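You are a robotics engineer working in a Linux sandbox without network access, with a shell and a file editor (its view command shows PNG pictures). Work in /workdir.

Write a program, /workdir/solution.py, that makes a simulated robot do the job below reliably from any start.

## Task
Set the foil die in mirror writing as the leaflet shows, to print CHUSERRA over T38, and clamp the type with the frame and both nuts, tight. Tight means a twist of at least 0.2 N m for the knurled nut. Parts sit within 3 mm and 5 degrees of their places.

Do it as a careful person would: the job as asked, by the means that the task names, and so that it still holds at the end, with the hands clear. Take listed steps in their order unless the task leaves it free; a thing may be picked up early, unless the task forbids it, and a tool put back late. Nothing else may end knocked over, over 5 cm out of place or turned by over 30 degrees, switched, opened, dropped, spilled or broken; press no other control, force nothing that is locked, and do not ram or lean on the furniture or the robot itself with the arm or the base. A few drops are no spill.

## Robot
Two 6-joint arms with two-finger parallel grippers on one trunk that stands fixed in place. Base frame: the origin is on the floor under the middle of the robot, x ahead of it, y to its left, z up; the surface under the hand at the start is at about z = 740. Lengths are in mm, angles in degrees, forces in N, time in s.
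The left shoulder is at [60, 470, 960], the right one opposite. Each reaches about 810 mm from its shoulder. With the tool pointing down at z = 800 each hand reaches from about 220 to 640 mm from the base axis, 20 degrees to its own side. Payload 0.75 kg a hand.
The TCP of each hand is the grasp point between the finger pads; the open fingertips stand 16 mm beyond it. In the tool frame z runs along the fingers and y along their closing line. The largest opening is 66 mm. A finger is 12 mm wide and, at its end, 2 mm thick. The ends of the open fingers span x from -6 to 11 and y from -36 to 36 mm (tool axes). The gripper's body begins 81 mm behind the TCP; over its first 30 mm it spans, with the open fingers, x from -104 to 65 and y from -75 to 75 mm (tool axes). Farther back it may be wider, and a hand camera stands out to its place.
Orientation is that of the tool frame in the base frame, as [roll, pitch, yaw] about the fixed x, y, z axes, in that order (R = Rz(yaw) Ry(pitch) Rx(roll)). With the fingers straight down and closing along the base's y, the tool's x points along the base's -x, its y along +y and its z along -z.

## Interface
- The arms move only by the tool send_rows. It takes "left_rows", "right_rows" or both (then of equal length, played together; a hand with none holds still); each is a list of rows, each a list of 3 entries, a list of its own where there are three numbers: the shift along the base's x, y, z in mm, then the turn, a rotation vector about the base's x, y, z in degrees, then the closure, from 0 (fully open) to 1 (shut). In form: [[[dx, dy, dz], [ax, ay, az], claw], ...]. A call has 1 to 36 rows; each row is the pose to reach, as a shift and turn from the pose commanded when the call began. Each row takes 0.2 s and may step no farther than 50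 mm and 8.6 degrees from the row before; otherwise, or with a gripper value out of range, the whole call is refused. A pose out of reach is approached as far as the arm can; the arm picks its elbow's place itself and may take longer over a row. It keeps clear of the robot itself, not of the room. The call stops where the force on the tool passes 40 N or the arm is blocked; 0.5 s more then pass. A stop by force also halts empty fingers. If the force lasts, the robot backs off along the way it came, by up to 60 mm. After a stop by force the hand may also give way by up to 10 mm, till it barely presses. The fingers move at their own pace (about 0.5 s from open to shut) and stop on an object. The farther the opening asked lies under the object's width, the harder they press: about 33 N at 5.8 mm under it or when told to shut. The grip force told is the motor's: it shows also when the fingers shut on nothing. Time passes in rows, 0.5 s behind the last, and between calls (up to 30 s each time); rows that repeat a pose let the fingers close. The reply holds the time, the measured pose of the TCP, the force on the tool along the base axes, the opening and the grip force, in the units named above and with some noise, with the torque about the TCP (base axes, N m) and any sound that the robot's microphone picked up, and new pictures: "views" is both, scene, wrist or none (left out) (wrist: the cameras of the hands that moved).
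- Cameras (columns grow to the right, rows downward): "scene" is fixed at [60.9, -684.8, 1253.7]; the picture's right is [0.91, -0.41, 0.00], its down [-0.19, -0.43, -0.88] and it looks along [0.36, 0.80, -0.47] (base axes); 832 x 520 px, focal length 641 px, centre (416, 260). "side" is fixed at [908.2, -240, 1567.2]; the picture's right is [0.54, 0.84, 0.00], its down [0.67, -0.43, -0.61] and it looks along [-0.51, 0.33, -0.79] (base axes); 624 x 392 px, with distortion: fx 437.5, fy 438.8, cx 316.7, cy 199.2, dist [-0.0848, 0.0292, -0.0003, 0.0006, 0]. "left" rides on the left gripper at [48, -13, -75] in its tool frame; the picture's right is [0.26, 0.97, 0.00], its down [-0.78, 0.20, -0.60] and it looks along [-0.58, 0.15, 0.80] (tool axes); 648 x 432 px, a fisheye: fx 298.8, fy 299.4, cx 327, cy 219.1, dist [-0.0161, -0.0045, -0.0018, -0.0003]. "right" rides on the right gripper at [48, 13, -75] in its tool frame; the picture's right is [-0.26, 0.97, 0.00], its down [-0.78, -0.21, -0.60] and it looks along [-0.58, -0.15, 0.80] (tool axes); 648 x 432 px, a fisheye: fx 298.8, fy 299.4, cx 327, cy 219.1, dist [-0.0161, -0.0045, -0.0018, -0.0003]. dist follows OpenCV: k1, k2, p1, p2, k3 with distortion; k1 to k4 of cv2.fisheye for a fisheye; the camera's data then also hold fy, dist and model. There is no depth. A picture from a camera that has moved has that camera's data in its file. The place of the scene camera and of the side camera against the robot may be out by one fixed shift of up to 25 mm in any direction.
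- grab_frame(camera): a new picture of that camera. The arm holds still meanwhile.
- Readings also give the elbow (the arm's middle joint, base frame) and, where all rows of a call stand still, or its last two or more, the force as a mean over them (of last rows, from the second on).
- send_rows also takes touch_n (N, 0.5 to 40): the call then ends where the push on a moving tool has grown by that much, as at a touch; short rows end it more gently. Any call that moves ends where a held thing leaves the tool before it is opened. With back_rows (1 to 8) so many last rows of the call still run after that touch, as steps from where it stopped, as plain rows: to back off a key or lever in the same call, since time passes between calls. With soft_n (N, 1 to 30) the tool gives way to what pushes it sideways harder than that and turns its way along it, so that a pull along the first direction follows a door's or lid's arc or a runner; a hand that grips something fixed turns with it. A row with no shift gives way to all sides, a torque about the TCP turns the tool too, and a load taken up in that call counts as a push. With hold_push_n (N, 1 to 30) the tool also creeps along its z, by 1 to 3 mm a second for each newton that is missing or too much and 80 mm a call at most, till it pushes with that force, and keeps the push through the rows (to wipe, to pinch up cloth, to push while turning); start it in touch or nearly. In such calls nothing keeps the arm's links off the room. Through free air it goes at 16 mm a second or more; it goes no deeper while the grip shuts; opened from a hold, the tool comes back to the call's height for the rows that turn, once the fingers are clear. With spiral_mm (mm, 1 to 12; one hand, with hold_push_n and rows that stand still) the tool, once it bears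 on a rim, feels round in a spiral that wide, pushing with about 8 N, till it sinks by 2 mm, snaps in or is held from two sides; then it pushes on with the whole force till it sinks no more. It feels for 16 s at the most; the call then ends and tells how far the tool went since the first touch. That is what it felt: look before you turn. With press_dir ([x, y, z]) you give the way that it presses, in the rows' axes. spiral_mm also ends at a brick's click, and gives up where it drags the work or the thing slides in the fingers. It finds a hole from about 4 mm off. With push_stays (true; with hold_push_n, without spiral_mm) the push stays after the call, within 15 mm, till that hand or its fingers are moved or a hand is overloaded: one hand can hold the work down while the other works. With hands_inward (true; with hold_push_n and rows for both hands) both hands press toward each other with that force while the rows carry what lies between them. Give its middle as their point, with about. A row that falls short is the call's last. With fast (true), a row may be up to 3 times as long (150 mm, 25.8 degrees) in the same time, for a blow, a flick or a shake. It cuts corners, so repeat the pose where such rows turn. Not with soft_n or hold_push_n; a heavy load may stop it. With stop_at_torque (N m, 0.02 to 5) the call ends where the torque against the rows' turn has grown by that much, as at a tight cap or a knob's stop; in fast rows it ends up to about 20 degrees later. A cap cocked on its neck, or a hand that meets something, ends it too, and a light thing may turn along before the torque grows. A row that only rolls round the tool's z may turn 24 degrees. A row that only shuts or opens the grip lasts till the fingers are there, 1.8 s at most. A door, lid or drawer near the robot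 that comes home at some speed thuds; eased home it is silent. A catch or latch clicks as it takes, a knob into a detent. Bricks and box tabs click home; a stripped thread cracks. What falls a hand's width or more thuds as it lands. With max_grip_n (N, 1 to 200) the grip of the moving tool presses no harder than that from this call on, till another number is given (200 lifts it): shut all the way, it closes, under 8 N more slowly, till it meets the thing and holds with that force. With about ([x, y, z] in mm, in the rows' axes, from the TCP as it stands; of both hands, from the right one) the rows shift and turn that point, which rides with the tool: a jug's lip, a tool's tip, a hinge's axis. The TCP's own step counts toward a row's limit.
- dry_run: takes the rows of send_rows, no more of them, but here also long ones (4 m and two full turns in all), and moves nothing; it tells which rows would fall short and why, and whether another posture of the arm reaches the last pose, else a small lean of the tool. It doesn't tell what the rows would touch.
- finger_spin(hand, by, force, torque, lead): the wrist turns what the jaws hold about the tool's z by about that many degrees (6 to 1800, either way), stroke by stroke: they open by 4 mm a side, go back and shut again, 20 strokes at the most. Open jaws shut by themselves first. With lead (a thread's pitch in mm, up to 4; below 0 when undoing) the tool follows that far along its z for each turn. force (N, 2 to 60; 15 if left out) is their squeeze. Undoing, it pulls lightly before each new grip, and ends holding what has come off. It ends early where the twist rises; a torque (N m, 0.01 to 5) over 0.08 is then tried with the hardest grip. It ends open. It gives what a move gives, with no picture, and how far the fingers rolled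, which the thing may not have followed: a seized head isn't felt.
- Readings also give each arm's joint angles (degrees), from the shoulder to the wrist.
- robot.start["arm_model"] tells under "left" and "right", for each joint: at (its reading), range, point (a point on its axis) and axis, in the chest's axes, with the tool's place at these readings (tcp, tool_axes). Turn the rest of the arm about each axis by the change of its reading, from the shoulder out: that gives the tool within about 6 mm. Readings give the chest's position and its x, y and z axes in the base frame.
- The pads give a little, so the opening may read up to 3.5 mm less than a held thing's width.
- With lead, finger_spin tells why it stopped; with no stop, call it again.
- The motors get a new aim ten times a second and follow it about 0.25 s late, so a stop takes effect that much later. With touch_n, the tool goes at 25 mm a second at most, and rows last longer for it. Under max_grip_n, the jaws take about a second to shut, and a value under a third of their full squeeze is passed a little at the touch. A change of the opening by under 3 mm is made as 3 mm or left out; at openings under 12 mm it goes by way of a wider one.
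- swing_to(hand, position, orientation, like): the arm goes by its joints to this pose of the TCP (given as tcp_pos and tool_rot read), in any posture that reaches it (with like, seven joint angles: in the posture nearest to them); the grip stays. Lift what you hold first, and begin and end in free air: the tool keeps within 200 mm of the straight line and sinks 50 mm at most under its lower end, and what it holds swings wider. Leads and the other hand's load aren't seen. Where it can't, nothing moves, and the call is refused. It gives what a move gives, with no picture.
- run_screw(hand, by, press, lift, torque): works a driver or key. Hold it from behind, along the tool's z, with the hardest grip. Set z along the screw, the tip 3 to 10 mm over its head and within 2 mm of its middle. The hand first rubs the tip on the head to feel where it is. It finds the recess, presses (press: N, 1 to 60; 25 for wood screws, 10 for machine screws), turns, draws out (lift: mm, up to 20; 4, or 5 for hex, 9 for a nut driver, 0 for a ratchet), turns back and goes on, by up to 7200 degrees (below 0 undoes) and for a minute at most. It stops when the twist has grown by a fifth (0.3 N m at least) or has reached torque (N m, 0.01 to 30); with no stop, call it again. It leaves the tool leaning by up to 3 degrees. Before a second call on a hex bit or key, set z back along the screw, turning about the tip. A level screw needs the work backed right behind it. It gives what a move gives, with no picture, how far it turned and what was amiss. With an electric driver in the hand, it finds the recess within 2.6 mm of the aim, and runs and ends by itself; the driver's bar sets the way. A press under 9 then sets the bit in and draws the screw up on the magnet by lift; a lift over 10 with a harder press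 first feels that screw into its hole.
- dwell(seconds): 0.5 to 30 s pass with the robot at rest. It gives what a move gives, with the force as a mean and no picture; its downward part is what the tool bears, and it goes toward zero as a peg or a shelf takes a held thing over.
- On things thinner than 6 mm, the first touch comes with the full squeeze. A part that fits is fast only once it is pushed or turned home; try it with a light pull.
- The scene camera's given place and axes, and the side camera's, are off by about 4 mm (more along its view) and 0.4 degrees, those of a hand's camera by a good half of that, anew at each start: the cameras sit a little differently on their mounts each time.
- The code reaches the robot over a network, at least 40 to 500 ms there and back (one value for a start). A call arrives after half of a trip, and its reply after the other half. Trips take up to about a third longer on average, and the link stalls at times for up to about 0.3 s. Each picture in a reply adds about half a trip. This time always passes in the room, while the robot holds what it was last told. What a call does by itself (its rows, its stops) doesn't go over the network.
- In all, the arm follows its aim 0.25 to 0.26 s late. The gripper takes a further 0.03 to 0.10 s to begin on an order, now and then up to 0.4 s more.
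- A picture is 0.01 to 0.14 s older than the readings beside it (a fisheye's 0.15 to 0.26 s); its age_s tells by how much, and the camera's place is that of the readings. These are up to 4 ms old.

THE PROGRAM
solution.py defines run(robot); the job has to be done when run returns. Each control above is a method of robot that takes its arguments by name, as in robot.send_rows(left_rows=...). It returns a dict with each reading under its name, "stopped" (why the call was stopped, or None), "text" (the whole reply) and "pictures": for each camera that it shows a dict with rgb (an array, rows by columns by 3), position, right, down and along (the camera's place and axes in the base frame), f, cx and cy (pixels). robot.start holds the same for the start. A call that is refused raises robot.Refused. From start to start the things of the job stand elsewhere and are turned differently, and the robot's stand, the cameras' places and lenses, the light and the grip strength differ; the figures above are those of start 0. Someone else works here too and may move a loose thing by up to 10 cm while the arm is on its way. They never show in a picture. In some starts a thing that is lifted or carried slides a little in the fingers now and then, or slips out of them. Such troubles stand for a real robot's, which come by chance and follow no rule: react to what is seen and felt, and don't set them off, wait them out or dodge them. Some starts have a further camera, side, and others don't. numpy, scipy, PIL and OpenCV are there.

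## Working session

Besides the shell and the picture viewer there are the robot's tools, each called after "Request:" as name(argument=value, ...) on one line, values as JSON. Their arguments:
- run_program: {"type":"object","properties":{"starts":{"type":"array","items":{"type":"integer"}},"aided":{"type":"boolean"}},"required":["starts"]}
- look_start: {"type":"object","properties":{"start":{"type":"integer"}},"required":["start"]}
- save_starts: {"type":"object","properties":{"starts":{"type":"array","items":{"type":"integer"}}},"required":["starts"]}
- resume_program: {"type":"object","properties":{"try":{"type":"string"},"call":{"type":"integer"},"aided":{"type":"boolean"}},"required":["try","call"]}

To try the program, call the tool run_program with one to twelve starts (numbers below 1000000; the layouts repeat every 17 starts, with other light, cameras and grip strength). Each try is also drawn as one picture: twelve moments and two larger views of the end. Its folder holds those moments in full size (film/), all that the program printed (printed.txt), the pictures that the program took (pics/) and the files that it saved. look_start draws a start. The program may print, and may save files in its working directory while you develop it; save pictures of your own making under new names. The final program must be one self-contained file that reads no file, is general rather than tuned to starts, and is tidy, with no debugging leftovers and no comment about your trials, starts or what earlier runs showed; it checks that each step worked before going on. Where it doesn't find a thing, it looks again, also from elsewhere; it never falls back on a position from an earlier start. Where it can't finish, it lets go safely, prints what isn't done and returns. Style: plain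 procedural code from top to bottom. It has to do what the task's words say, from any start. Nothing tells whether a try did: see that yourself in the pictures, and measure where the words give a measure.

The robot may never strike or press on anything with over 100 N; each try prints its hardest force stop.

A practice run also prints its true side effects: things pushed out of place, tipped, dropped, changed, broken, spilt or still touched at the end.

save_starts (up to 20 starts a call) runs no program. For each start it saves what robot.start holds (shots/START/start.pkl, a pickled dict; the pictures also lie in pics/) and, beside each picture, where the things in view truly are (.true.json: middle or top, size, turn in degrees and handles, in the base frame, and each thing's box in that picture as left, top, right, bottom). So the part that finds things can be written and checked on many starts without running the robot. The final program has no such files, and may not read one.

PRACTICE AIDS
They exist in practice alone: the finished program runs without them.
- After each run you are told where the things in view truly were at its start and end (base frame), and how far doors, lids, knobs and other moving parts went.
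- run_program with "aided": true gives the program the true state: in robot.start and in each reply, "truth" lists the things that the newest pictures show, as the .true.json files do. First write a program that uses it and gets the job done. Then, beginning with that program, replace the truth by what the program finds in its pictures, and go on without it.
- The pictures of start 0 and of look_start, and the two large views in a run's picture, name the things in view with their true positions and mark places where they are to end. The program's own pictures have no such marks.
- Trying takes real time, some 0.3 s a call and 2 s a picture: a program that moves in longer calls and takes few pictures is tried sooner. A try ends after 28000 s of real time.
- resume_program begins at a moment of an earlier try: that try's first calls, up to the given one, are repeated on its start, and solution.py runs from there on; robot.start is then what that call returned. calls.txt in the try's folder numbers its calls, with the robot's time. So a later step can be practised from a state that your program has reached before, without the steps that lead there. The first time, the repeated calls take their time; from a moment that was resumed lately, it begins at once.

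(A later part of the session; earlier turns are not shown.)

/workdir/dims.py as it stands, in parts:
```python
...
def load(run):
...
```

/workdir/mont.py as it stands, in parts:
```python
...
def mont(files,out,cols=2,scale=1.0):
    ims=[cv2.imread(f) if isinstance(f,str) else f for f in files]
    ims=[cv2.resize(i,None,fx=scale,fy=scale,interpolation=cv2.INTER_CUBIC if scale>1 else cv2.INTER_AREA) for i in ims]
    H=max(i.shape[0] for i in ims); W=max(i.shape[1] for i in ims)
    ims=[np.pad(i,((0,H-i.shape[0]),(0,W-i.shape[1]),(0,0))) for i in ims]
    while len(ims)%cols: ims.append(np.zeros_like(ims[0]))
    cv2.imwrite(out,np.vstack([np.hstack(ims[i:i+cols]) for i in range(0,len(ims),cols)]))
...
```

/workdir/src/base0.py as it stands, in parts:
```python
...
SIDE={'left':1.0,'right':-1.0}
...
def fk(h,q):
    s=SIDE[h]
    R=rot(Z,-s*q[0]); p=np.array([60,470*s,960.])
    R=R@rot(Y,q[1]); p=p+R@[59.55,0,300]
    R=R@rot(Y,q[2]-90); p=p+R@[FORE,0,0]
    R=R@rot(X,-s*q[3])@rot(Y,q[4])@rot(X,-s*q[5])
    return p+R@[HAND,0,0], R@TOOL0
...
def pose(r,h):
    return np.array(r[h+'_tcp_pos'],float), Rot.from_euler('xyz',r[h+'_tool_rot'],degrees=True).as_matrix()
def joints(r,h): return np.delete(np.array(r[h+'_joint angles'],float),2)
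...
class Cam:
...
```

View /workdir/v/a.png

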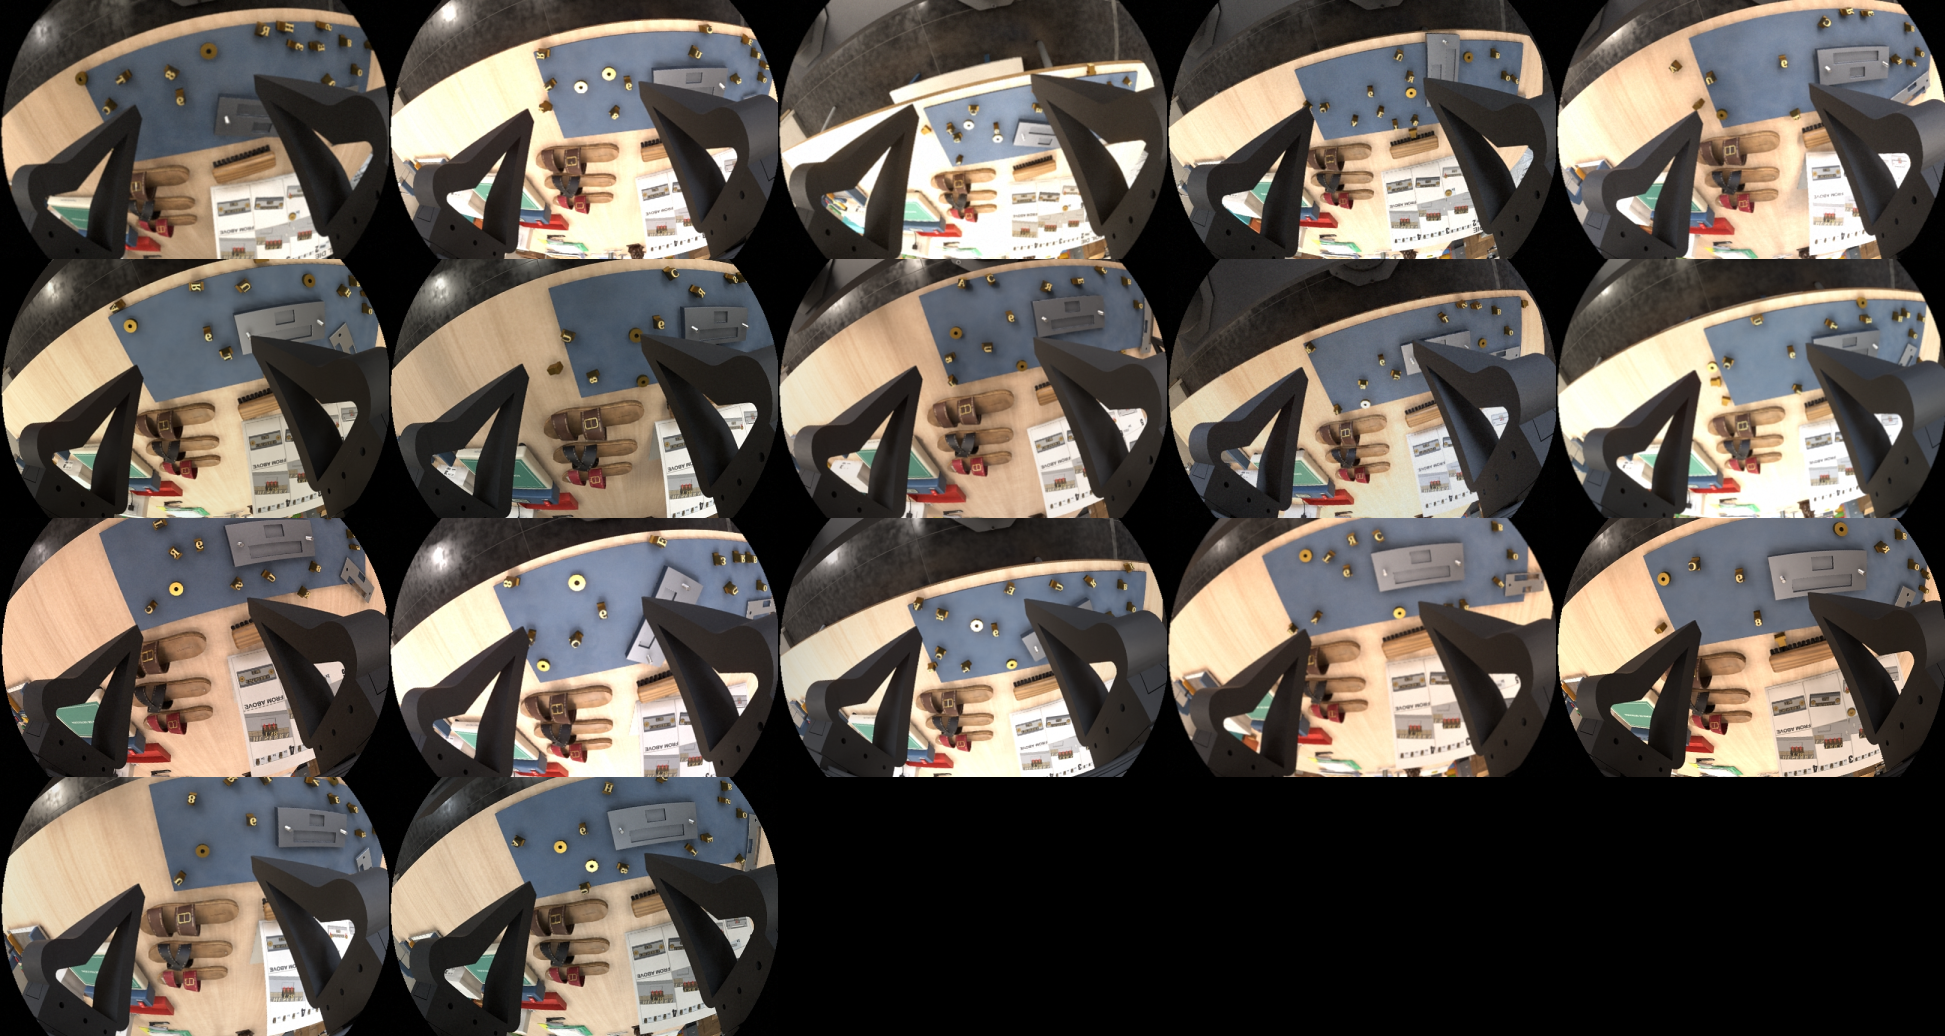

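```bash
cd /workdir; cat > t.py <<'E'
exec(open('src/base0.py').read())
s=pickle.load(open('shots/0/start.pkl','rb'))
print([ (j['range']) for j in s['arm_model']['left']['joints']] if 'joints' in s['arm_model']['left'] else s['arm_model']['left'])
print({k:(v if k!='rgb' else v.shape) for k,v in s['pictures']['left'].items()})
for i in range(17):
    s=pickle.load(open(f'shots/{i}/start.pkl','rb')); o=[]
    for h in SIDE:
        p,R=pose(s,h); o+=list(fk(h,joints(s,h))[0]-p)+list(p)
    c=Cam(s['pictures']['left']); p,R=pose(s,'left')
    print(i,np.round(o,1),(c.t-p)@R,c.f,c.c,list(s['pictures']))
E
python3 t.py
```

```text
{'at': [32.91, 12.18, 0.0, 81.13, -0.06, 87.6, 32.85], 'range': [[-175.0, 175.0], [-104.0, 70.0], [0.0, 0.0], [2.0, 178.0], [-175.0, 175.0], [-105.0, 126.0], [-175.0, 175.0]], 'point': [[60.0, 470.0, -48.0], [60.0, 470.0, 0.0], [60.0, 470.0, 0.0], [162.0, 404.0, 280.7], [329.6, 295.5, 269.1], [413.5, 241.3, 263.4], [412.1, 242.2, 158.6]], 'axis': [[0.0, 0.0, -1.0], [0.5433, 0.8395, 0.0], [0.0, 0.0, 0.0], [0.5433, 0.8395, 0.0], [-0.8381, 0.5424, 0.0577], [0.5434, 0.8395, 0.001], [0.0127, -0.0094, 0.9999]], 'slides': [False, False, False, False, False, False, False], 'tcp': [411.0, 243.1, 63.6], 'tool_axes': [[-0.9999, 0.0002, 0.0119], [0.0004, 1.0, 0.0094], [-0.0119, 0.0094, -0.9999]]}
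{'position': array([ 364.6,  229.8, 1098.6]), 'right': array([-0.26,  0.97,  0.01]), 'down': array([0.78, 0.2 , 0.59]), 'along': array([ 0.57,  0.16, -0.81]), 'f': 298.8, 'cx': 327.0, 'cy': 219.1, 'fy': 299.4, 'dist': array([-0.02, -0.  , -0.  , -0.  ]), 'model': 'fisheye', 'age_s': 0.2, 'rgb': (432, 648, 3)}
0 [  -0.1    0.2    0.   411.2  243.1 1023.6    0.1   -0.4   -0.7  344.5  -79.4  964.8] [ 47.51 -12.65 -74.54] [298.8 299.4] [327.  219.1] ['scene', 'right', 'left', 'side']
1 [  -0.    -0.1    0.1  278.9   80.1 1069.6    0.1   -0.2   -0.3  358.5 -214.3 1018.2] [ 47.47 -12.9  -74.49] [298.8 299.4] [327.  219.1] ['scene', 'right', 'left', 'side']
2 [   0.1    0.5   -0.3  317.6  157.4 1036.9   -0.     0.     0.5  272.3  -99.4 1067.6] [ 47.5  -13.2  -74.61] [298.8 299.4] [327.  219.1] ['scene', 'right', 'left', 'side']
3 [  -0.1   -0.3    0.1  312.6  167.2 1043.5    0.5   -0.5    0.2  277.7  -82.2 1080.3] [ 47.39 -13.15 -74.97] [298.8 299.4] [327.  219.1] ['scene', 'right', 'left', 'side']
4 [   0.3   -0.2    0.1  336.7  109.2  989.8    0.2   -0.4    0.1  317.1 -157.  1038.4] [ 47.   -12.57 -74.63] [298.8 299.4] [327.  219.1] ['scene', 'right', 'left', 'side']
5 [  -0.3   -0.2    0.1  381.2  291.9 1005.4    0.6   -0.2   -0.4  348.5  -60.   995. ] [ 48.05 -12.64 -74.53] [298.8 299.4] [327.  219.1] ['scene', 'right', 'left', 'side']
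6 [  -0.5    0.1   -0.5  339.   104.3 1033.6    0.3    0.5    0.5  422.6 -286.4  989.9] [ 47.6 -12.5 -74.5] [298.8 299.4] [327.  219.1] ['scene', 'right', 'left', 'side']
7 [  -0.3    0.5   -0.6  384.   166.4  963.8   -0.1   -0.4   -0.1  328.6 -132.6 1059.6] [ 48.22 -13.12 -74.61] [298.8 299.4] [327.  219.1] ['scene', 'right', 'left', 'side']
8 [  -0.2   -0.1   -0.   351.3  227.6 1076.3   -0.3    0.    -0.2  283.   -66.6 1080.7] [ 47.58 -12.85 -74.72] [298.8 299.4] [327.  219.1] ['scene', 'right', 'left', 'side']
9 [  -0.5   -0.1    0.1  330.1  128.2  999.7   -0.2   -0.    -0.3  328.2 -133.1 1038. ] [ 47.75 -12.72 -74.72] [298.8 299.4] [327.  219.1] ['scene', 'right', 'left', 'side']
10 [  -0.3   -0.1   -0.   351.2   42.   962.1    0.3   -0.6   -0.1  412.1 -243.6 1013.4] [ 48.13 -12.84 -74.67] [298.8 299.4] [327.  219.1] ['scene', 'right', 'left', 'side']
11 [   0.1    0.4   -0.3  374.3  249.9  988.5    0.2   -0.    -0.2  394.  -138.6  964.6] [ 47.36 -13.23 -74.43] [298.8 299.4] [327.  219.1] ['scene', 'right', 'left', 'side']
12 [   0.3    0.2   -0.   323.8  143.7 1022.7   -0.1   -0.1   -0.2  331.7 -123.5 1021.5] [ 48.  -12.7 -74.8] [298.8 299.4] [327.  219.1] ['scene', 'right', 'left', 'side']
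13 [  -0.2   -0.4   -0.2  389.7  245.7 1013.9   -0.2   -0.     0.1  345.2  -79.1 1037.8] [ 47.65 -12.38 -74.38] [298.8 299.4] [327.  219.1] ['scene', 'right', 'left', 'side']
14 [  -0.2   -0.    -0.5  309.2  173.3 1080.4   -0.1    0.1    0.3  342.6  -89.1  991.9] [ 48.1  -12.73 -74.68] [298.8 299.4] [327.  219.1] ['scene', 'right', 'left', 'side']
15 [   0.1   -0.1    0.4  338.9  103.8 1048.6    0.     0.1   -0.5  360.1 -212.9 1016.6] [ 47.73 -13.1  -74.43] [298.8 299.4] [327.  219.1] ['scene', 'right', 'left', 'side']
16 [  -0.    -0.2    0.2  346.3   71.8 1001.7   -0.     0.3   -0.3  347.  -233.7 1037.8] [ 47.33 -12.17 -74.74] [298.8 299.4] [327.  219.1] ['scene', 'right', 'left', 'side']
```

```bash
mkdir -p /workdir/p && cd /workdir && cat > p/00_head.py <<'E'
"""Sets CHUSERRA over T38 in the type holder, then clamps the type with the frame and both nuts.

Lengths are in mm and angles in degrees. A pose is a 4 x 4 matrix in the base frame; most helpers also take stacks of them.
"""
from types import SimpleNamespace as Record

import cv2
import numpy as np
from scipy.spatial.transform import Rotation

TABLE = 740.0
MAT = TABLE + 8

S = Record()  # what the robot knows during one run


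class Unfinished(Exception):
    """Raised when the job cannot be taken any further."""


E
cat > p/10_geometry.py <<'E'
# ---------------------------------------------------------------- geometry

X, Y, Z = 0, 1, 2


def turn(axis, angle):
    angle = np.radians(angle)
    pose = np.tile(np.eye(4), np.shape(angle) + (1, 1))
    a, b = (axis + 1) % 3, (axis + 2) % 3
    pose[..., a, a] = pose[..., b, b] = np.cos(angle)
    pose[..., b, a] = np.sin(angle)
    pose[..., a, b] = -np.sin(angle)
    return pose


def shift(x, y, z):
    place = np.stack(np.broadcast_arrays(x, y, z), -1)
    pose = np.tile(np.eye(4), place.shape[:-1] + (1, 1))
    pose[..., :3, 3] = place
    return pose


def placed(pose, place):
    """The same orientation at another place."""
    pose = pose + 0 * shift(*np.moveaxis(place, -1, 0))
    pose[..., :3, 3] = place
    return pose


def nudged(pose, step):
    """Turns a pose about its origin by the rotation vector step[:3] and shifts it by step[3:]."""
    moved = pose.copy()
    moved[:3, :3] = cv2.Rodrigues(np.radians(step[:3]))[0] @ pose[:3, :3]
    moved[:3, 3] += step[3:]
    return moved


def difference(pose, origin):
    """The step that nudges origin to pose."""
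    spin = Rotation.from_matrix(pose[..., :3, :3] @ np.swapaxes(origin[..., :3, :3], -1, -2))
    return np.concatenate([spin.as_rotvec(degrees=True), pose[..., :3, 3] - origin[..., :3, 3]], -1)


def apply(pose, points):
    return points @ np.swapaxes(pose[..., :3, :3], -1, -2) + pose[..., None, :3, 3]


def norm(vectors):
    return np.linalg.norm(vectors, axis=-1)


def unit(vectors):
    return vectors / np.maximum(norm(vectors), 1e-9)[..., None]


def heading(pose):
    return np.degrees(np.arctan2(pose[..., 1, 0], pose[..., 0, 0]))


def lean(pose):
    return np.degrees(np.arccos(np.clip(pose[..., 2, 2], -1, 1)))


def grid(*axes):
    """All combinations of the given values, as one flat array for each axis."""
    return [values.ravel() for values in np.meshgrid(*axes, indexing="ij")]


inverse = np.linalg.inv
DOWN = turn(Y, 180)


E
cat > p/20_arm.py <<'E'
# ---------------------------------------------------------------- arm kinematics

UPPER_ARM = np.array([59.55, 0, 300])
FOREARM = 300.0
HAND = 199.75


def forward(arm, q):
    q = np.moveaxis(q, -1, 0)
    return (shift(*arm.shoulder) @ turn(Z, -arm.side * q[0]) @ turn(Y, q[1]) @ shift(*UPPER_ARM)
            @ turn(Y, q[2] - 90) @ shift(FOREARM, 0, 0) @ turn(X, -arm.side * q[3]) @ turn(Y, q[4])
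            @ turn(X, -arm.side * q[5]) @ shift(HAND, 0, 0) @ turn(Y, 90))


def wrist(arm, tool):
    """The wrist centre as seen from the shoulder."""
    return tool[..., :3, 3] - HAND * tool[..., :3, 2] - arm.shoulder


def backward(arm, tool):
    centre, upper = wrist(arm, tool), norm(UPPER_ARM)
    span = np.minimum(norm(centre), upper + FOREARM - 1e-6)
    bend = np.arctan2(UPPER_ARM[0], UPPER_ARM[2])
    waist = np.degrees(np.arctan2(centre[..., 1], centre[..., 0]))
    shoulder = np.degrees(np.arctan2(norm(centre[..., :2]), centre[..., 2]) - bend
                          - np.arccos(np.clip((upper**2 + span**2 - FOREARM**2) / (2 * upper * span), -1, 1)))
    elbow = 180 + np.degrees(bend - np.arccos((upper**2 + FOREARM**2 - span**2) / (2 * upper * FOREARM)))
    rest = turn(Y, 90 - shoulder - elbow) @ turn(Z, -waist) @ tool @ turn(Y, -90)
    roll = np.degrees(np.arctan2(rest[..., 1, 0], -rest[..., 2, 0]))
    pitch = np.degrees(np.arccos(np.clip(rest[..., 0, 0], -1, 1)))
    spin = np.degrees(np.arctan2(rest[..., 0, 1], rest[..., 0, 2]))
    return np.stack([-arm.side * waist, shoulder, elbow, -arm.side * roll, pitch, -arm.side * spin], -1)


def leverage(arm, q):
    """How far out the wrist is, from -1 (folded) to 1 (stretched); the joints sag in step with it."""
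    out = (UPPER_ARM[0] * np.cos(np.radians(q[..., 1])) + UPPER_ARM[2] * np.sin(np.radians(q[..., 1]))
           + FOREARM * np.sin(np.radians(q[..., 1] + q[..., 2])))
    return out / 150 - 3


def joint_error(arm, q):
    """True joint angles minus the angles that the motors read."""
    return arm.error[:6] + arm.error[6:] * leverage(arm, q)[..., None]


def true_pose(arm, q):
    return forward(arm, q + joint_error(arm, q) + arm.trim)


def joints_for(arm, tool):
    """The joint readings at which the tool truly has this pose."""
    q = backward(arm, tool) - arm.trim
    return q - joint_error(arm, q - joint_error(arm, q))


def read_joints(arm):
    pose = shift(*S.reply[arm.name + "_tcp_pos"])
    pose[:3, :3] = Rotation.from_euler("xyz", S.reply[arm.name + "_tool_rot"], degrees=True).as_matrix()
    return backward(arm, pose)


def tool_pose(arm):
    return true_pose(arm, read_joints(arm))


def opening(arm):
    return S.reply[arm.name + "_grip_width"]


E
cat > p/30_motion.py <<'E'
# ---------------------------------------------------------------- motion

WIDEST = 66.0
TRAVEL_HEIGHT = MAT + 100


def lag(arm, q, direction):
    """How far the soft joints rest from their aim after a move in these directions."""
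    out = leverage(arm, q)[..., None]
    sag = np.array([0, 1.43, 0.25, 0, 0.05, 0]) + out * np.array([0, 0.47, 0, 0, 0, 0])
    friction = np.array([0.17, 1.07, 0.35, 0.11, 0.24, 0.2]) + out * np.array([0, 0.18, 0, 0, 0, 0])
    return sag - direction * friction


def play(arm, aims, **options):
    """Sends joint aims as rows, in as many calls as the limits ask for. Tells whether they all ran."""
    rows = [arm.aim]
    for aim in aims:
        step = difference(forward(arm, aim), forward(arm, rows[-1]))
        parts = int(max(norm(step[:3]) / 7.8, norm(step[3:]) / 44, np.abs(aim - rows[-1]).max() / 12)) + 1
        rows += list(np.linspace(rows[-1], aim, parts + 1)[1:])
    rows = np.array(rows[1:])
    while len(rows):
        steps = difference(forward(arm, rows[:36]), forward(arm, arm.aim))
        count = int(np.cumprod(norm(steps[:, :3]) < 165).sum())
        message = [[step[3:].tolist(), step[:3].tolist(), arm.closure] for step in steps[:count]]
        S.reply = S.robot.send_rows(**{arm.name + "_rows": message}, **(options if count == len(rows) else {}))
        arm.aim, rows = rows[count - 1], rows[count:]
        if S.reply["stopped"]:
            arm.aim = read_joints(arm)
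            return False
    return True


def follow(arm, path, **options):
    """Leads the joints along a path, aiming ahead of them by their lag."""
    aims, last = [], read_joints(arm)
    for q in path:
        arm.direction = np.where(np.abs(q - last) > 0.02, np.sign(q - last), arm.direction)
        aims.append(q - lag(arm, q, arm.direction))
        last = q
    return play(arm, aims + aims[-1:], **options)


def eased(share):
    share = np.clip(share, 0, 1)
    return share**2 * (3 - 2 * share)


def line(arm, start, end, pace):
    """Joint path of a straight move between two tool poses, slow at both ends."""
    step = difference(end, start)
    count = int(max(norm(step[3:]) / pace, norm(step[:3]) / 5)) + 3
    return joints_for(arm, np.array([nudged(start, step * share) for share in eased(np.arange(1, count + 1) / count)]))


def sweep(arm, start, end):
    """Joint path between two tool poses that turns the wrist the way its joints allow and keeps the height between theirs."""
    first, last = joints_for(arm, start), joints_for(arm, end)
    count = int(max(norm(end[:3, 3] - start[:3, 3]) / 28, np.abs(last - first).max() / 6)) + 2
    share = np.arange(1, count + 1)[:, None] / count
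    share = (share + eased(share)) / 2
    poses = true_pose(arm, first + (last - first) * share)
    poses[:, 2, 3] = start[2, 3] + (end[2, 3] - start[2, 3]) * share[:, 0]
    return joints_for(arm, poses)


def raised(pose, height):
    return shift(0, 0, max(height - pose[2, 3], 0)) @ pose


def travel(arm, goal, height=TRAVEL_HEIGHT, **options):
    """Goes up, across and down to a tool pose."""
    arm.trim = np.zeros(6)
    start = tool_pose(arm)
    over_start, over_goal = raised(start, height), raised(goal, height)
    path = [line(arm, start, over_start, 14)] if start[2, 3] < height - 2 else []
    path.append(sweep(arm, over_start, over_goal))
    if goal[2, 3] < height:
        path.append(line(arm, over_goal, goal, 14))
    return follow(arm, np.concatenate(path), **options)


def anchor(arm, pose):
    """Swings the motors' aim to a pose in free air, so that it is exactly known again."""
    angles = Rotation.from_matrix(pose[:3, :3]).as_euler("xyz", degrees=True)
    arm.aim = backward(arm, pose)
    S.reply = S.robot.swing_to(hand=arm.name, position=pose[:3, 3].tolist(), orientation=angles.tolist(),
                               like=np.insert(arm.aim, 2, 0).tolist())


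def set_jaws(arm, width):
    arm.closure = float(np.clip(1 - width / WIDEST, 0, 1))
    play(arm, [arm.aim] * 2)
    return opening(arm)


E
cat > exp/c1.py <<'E'
import pickle
LOG=[]
class Spy:
    def __init__(s,r): s.r=r
    def __getattr__(s,k):
        f=getattr(s.r,k)
        if not callable(f) or k=='Refused': return f
        def g(**kw):
            before={a.name:(a.aim.copy()) for a in S.arms}
            r=f(**kw); LOG.append((k,kw,before,r)); return r
        return g
def truth():
    T={}
    for r in [S.robot.start]+[e[3] for e in LOG]:
        for t in r.get('truth',[]): T[(t['name'],tuple(t['centre']))]=t
    return list(T.values())
def ok(arm,T):
    q=backward(arm,T)
    return norm(wrist(arm,T))<578 and q[1]<66 and abs(q[5])<165 and q[4]>20 and q[4]<120
def pull(arm,T):
    w=wrist(arm,T); r=norm(w[:2]); m=np.sqrt(570**2-w[2]**2)
    if r>m: T=shift(*(w[:2]*(m/r-1)),0)@T
    return T
def run(robot):
    S.robot=Spy(robot); S.reply=robot.start
    S.arms=[Record(name=n,side=s,shoulder=np.array([60,470*s,960.]),error=np.zeros(12),trim=np.zeros(6),direction=np.zeros(6),closure=0.,aim=np.zeros(6)) for n,s in(('left',1),('right',-1))]
    try: main()
    finally: pickle.dump((robot.start,LOG),open('log.pkl','wb'))
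def main():
    rng=np.random.default_rng(int(S.reply['left_tcp_pos'][0]*10))
    for arm in S.arms: anchor(arm,shift(300,330*arm.side,960)@DOWN)
    mx,my,_=[t for t in truth() if t['name']=='type board'][0]['centre']
    for arm in S.arms:
        s=arm.side
        for x,y,z,yaw,tilt in [(-70,270,200,0,0),(-10,250,150,90,10),(0,400,150,-90,10),(0,290,135,-90,10),(0,180,135,-90,10),(0,80,150,-90,0),(-20,130,135,-20,-25),(-90,60,140,-45,10)]:
            T=pull(arm,shift(mx+x,my+s*y,MAT+z)@turn(Z,s*yaw)@DOWN@turn(Y,tilt))
            if ok(arm,T): travel(arm,T,views='wrist')
            else: print('skip',arm.name,x,y,backward(arm,T))
        travel(arm,shift(300,330*s,960)@DOWN)
    for arm in S.arms:
        s=arm.side; done=[]
        for t in sorted(truth(),key=lambda t:-s*t['centre'][1]):
            if t['name'] in('type board','shoe brush','sample sandal') or (t['centre'][1]*s<0) or any(norm(np.array(t['centre'])-d)<15 for d in done): continue
            c=np.array(t['centre']); done.append(c)
            for k in range(200):
                tilt=rng.choice([0,0,0,10,-20,-35]) if t['tilt'] else rng.choice([0,0,0,0,10,-15]); R=turn(Z,rng.uniform(-180,180))@DOWN@turn(Y,tilt)
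                T=shift(*c)@R@shift(-rng.uniform(0,25),0,-rng.uniform(70,80)-25*(t['name']=='type holder'))
                if ok(arm,T) and (c[0]<mx+60 or (T@[-104,0,-96,1])[0]<mx+170): travel(arm,T,views='wrist'); break
        travel(arm,shift(300,330*s,960)@DOWN)
    print('stops',[e[3]['stopped'] for e in LOG if e[3]['stopped']])
E
cat p/00* p/10* p/20* p/30* exp/c1.py > solution.py; python3 - <<'E'
exec(open('/workdir/solution.py').read())
import time
arm=Record(name='left',side=1,shoulder=np.array([60,470,960.]),error=np.zeros(12),trim=np.zeros(6))
q=np.array([32.9,12.2,81.1,-0.1,87.6,32.8]); T=forward(arm,q); print(T,backward(arm,T),leverage(arm,q)*150+450,norm(wrist(arm,T)[:2]))
t=time.time(); Q=q+np.random.randn(100000,6)*10; T=forward(arm,Q); print(time.time()-t); t=time.time(); print(np.abs(backward(arm,T)-Q).max(),time.time()-t)
E
```

```text
[[-9.99923285e-01  1.89315698e-03 -1.22409159e-02  4.11123084e+02]
 [ 1.77083640e-03  9.99948472e-01  9.99589281e-03  2.43263148e+02]
 [ 1.22592089e-02  9.97344932e-03 -9.99875113e-01  1.02364611e+03]
 [ 0.00000000e+00  0.00000000e+00  0.00000000e+00  1.00000000e+00]] [32.9 12.2 81.1 -0.1 87.6 32.8] 421.1051004255621 421.10510042556206
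0.10311174392700195
2.4158453015843406e-13 0.0470736026763916
```

Request:
run_program(starts=[1,2], aided=true)

```text
start 1: the program crashed; ended at 4 s after 2 calls; force stops 0; side effects: none; picture: runs/011_start1/film.png
truly, at the start (base frame, mm): type holder middle [486.0, -22.0, 768.0], turned -90.0 degrees; letter c type middle [364.0, 13.0, 754.0], turned 10.0 degrees; letter h type middle [434.0, 218.0, 762.0], turned -180.0 degrees; letter u type middle [414.0, -20.0, 762.0], turned 66.0 degrees; letter s type middle [555.0, 16.0, 762.0], turned -56.0 degrees; letter e type middle [377.0, 131.0, 762.0], turned -110.0 degrees; letter r type middle [377.0, -317.0, 762.0], turned -21.0 degrees; letter r type middle [446.0, 298.0, 762.0], turned 109.0 degrees; letter a type middle [498.0, -354.0, 758.0], turned 153.0 degrees; letter t type middle [446.0, -325.0, 762.0], turned -160.0 degrees; figure three type middle [477.0, 108.0, 762.0], turned -154.0 degrees; figure eight type middle [537.0, -202.0, 762.0], turned -137.0 degrees; clamp frame middle [617.0, 202.0, 751.0], turned 10.0 degrees; knurled nut middle [446.0, -202.0, 753.0], turned -1.0 degrees; knurled nut middle [466.0, -263.0, 753.0], turned -81.0 degrees; figure six type middle [471.0, -167.0, 762.0], turned -90.0 degrees
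truly, at the end (base frame, mm): type holder middle [486.0, -22.0, 768.0], turned -90.0 degrees; letter c type middle [364.0, 13.0, 754.0], turned 10.0 degrees; letter h type middle [434.0, 218.0, 762.0], turned -180.0 degrees; letter u type middle [414.0, -20.0, 762.0], turned 66.0 degrees; letter s type middle [555.0, 16.0, 762.0], turned -56.0 degrees; letter e type middle [377.0, 131.0, 762.0], turned -110.0 degrees; letter r type middle [377.0, -317.0, 762.0], turned -21.0 degrees; letter r type middle [446.0, 298.0, 762.0], turned 109.0 degrees; letter a type middle [498.0, -354.0, 758.0], turned 153.0 degrees; letter t type middle [446.0, -325.0, 762.0], turned -160.0 degrees; figure three type middle [477.0, 108.0, 762.0], turned -154.0 degrees; figure eight type middle [537.0, -202.0, 762.0], turned -137.0 degrees; clamp frame middle [617.0, 202.0, 751.0], turned 10.0 degrees; knurled nut middle [446.0, -202.0, 753.0], turned -1.0 degrees; knurled nut middle [466.0, -263.0, 753.0], turned -81.0 degrees; letter b type middle [407.0, 170.0, 762.0], turned -90.0 degrees
Traceback (most recent call last):
  File "solution.py", line 286, in run
    try: main()
         ~~~~^^
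  File "solution.py", line 291, in main
    mx,my,_=[t for t in truth() if t['name']=='type board'][0]['centre']
            ~~~~~~~~~~~~~~~~~~~~~~~~~~~~~~~~~~~~~~~~~~~~~~~^^^
IndexError: list index out of range

start 2: the program crashed; ended at 3 s after 2 calls; force stops 0; side effects: none; picture: runs/011_start2/film.png
truly, at the start (base frame, mm): type holder middle [580.0, 21.0, 768.0], turned 70.0 degrees; letter c type middle [452.0, -159.0, 762.0], turned -16.0 degrees; letter h type middle [436.0, 2.0, 762.0], turned -17.0 degrees; letter u type middle [528.0, -226.0, 762.0], turned 7.0 degrees; letter s type middle [555.0, 366.0, 757.0], turned 15.0 degrees; letter e type middle [482.0, -1.0, 762.0], turned -17.0 degrees; letter r type middle [485.0, 151.0, 762.0], turned 170.0 degrees; letter r type middle [404.0, 159.0, 747.0], turned -169.0 degrees; letter a type middle [617.0, -250.0, 762.0], turned 43.0 degrees; letter t type middle [494.0, -234.0, 762.0], turned 103.0 degrees; figure three type middle [446.0, 290.0, 762.0], turned 46.0 degrees; figure eight type middle [493.0, -315.0, 746.0], turned -13.0 degrees; clamp frame middle [676.0, 306.0, 749.0], turned -89.0 degrees; knurled nut middle [563.0, -119.0, 753.0], turned -25.0 degrees; knurled nut middle [498.0, -185.0, 753.0], turned -89.0 degrees; letter b type middle [457.0, 222.0, 762.0], turned -90.0 degrees
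truly, at the end (base frame, mm): type holder middle [580.0, 21.0, 768.0], turned 70.0 degrees; letter c type middle [452.0, -159.0, 762.0], turned -16.0 degrees; letter h type middle [436.0, 2.0, 762.0], turned -17.0 degrees; letter u type middle [528.0, -226.0, 762.0], turned 7.0 degrees; letter s type middle [555.0, 366.0, 757.0], turned 15.0 degrees; letter e type middle [482.0, -1.0, 762.0], turned -17.0 degrees; letter r type middle [485.0, 151.0, 762.0], turned 170.0 degrees; letter r type middle [404.0, 159.0, 747.0], turned -169.0 degrees; letter a type middle [617.0, -250.0, 762.0], turned 43.0 degrees; letter t type middle [494.0, -234.0, 762.0], turned 103.0 degrees; figure three type middle [446.0, 290.0, 762.0], turned 46.0 degrees; figure eight type middle [493.0, -315.0, 746.0], turned -13.0 degrees; clamp frame middle [676.0, 306.0, 749.0], turned -89.0 degrees; knurled nut middle [563.0, -119.0, 753.0], turned -25.0 degrees; knurled nut middle [498.0, -185.0, 753.0], turned -89.0 degrees; letter b type middle [457.0, 222.0, 762.0], turned -90.0 degrees
Traceback (most recent call last):
  File "solution.py", line 286, in run
    try: main()
         ~~~~^^
  File "solution.py", line 291, in main
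    mx,my,_=[t for t in truth() if t['name']=='type board'][0]['centre']
            ~~~~~~~~~~~~~~~~~~~~~~~~~~~~~~~~~~~~~~~~~~~~~~~^^^
IndexError: list index out of range
```

```bash
cd /workdir; ls runs; ls -la runs/011_start1
```

```text
002_start2
003_start0
004_start0
004_start13
004_start8
005_start13
006_start13
007_start13
008_start13
009_start13
010_start13
011_start1
011_start2
total 4684
drwxr-xr-x  4 agent agent    4096 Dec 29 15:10 .
drwxr-xr-x 15 agent agent    4096 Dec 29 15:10 ..
-rw-r--r--  1 agent agent      34 Jan  1  1970 calls.txt
drwxr-xr-x  2 agent agent    4096 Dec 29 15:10 film
-rw-r--r--  1 agent agent 1027353 Jan  1  1970 film.png
-rw-r--r--  1 agent agent 3727502 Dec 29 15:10 log.pkl
drwxr-xr-x  2 agent agent    4096 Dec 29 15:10 pics
-rw-r--r--  1 agent agent     535 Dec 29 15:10 printed.txt
-rw-r--r--  1 agent agent   11780 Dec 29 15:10 solution.py
```

```bash
cd /workdir; cat > t.py <<'E'
import cv2,numpy as np,mont
ims=[]
for s in [0,2,6,8,10,11]:
    for h in ['left']:
        im=cv2.imread(f'shots/{s}/pics/000_{h}.png'); f=cv2.GaussianBlur(im.astype(np.float32),(0,0),.8)+6
        B,G,R=[np.log(f[...,i]) for i in range(3)]
        u=B-R; v=G-(B+R)/2
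        ims+=[im,cv2.applyColorMap(np.clip((u+1.5)/2.2*255,0,255).astype(np.uint8),cv2.COLORMAP_TURBO),cv2.applyColorMap(np.clip((v+.1)/.6*255,0,255).astype(np.uint8),cv2.COLORMAP_TURBO)]
mont.mont([i[:330] for i in ims],'v/a.png',3,.95)
E
python3 t.py
```

```text
(no output)
```

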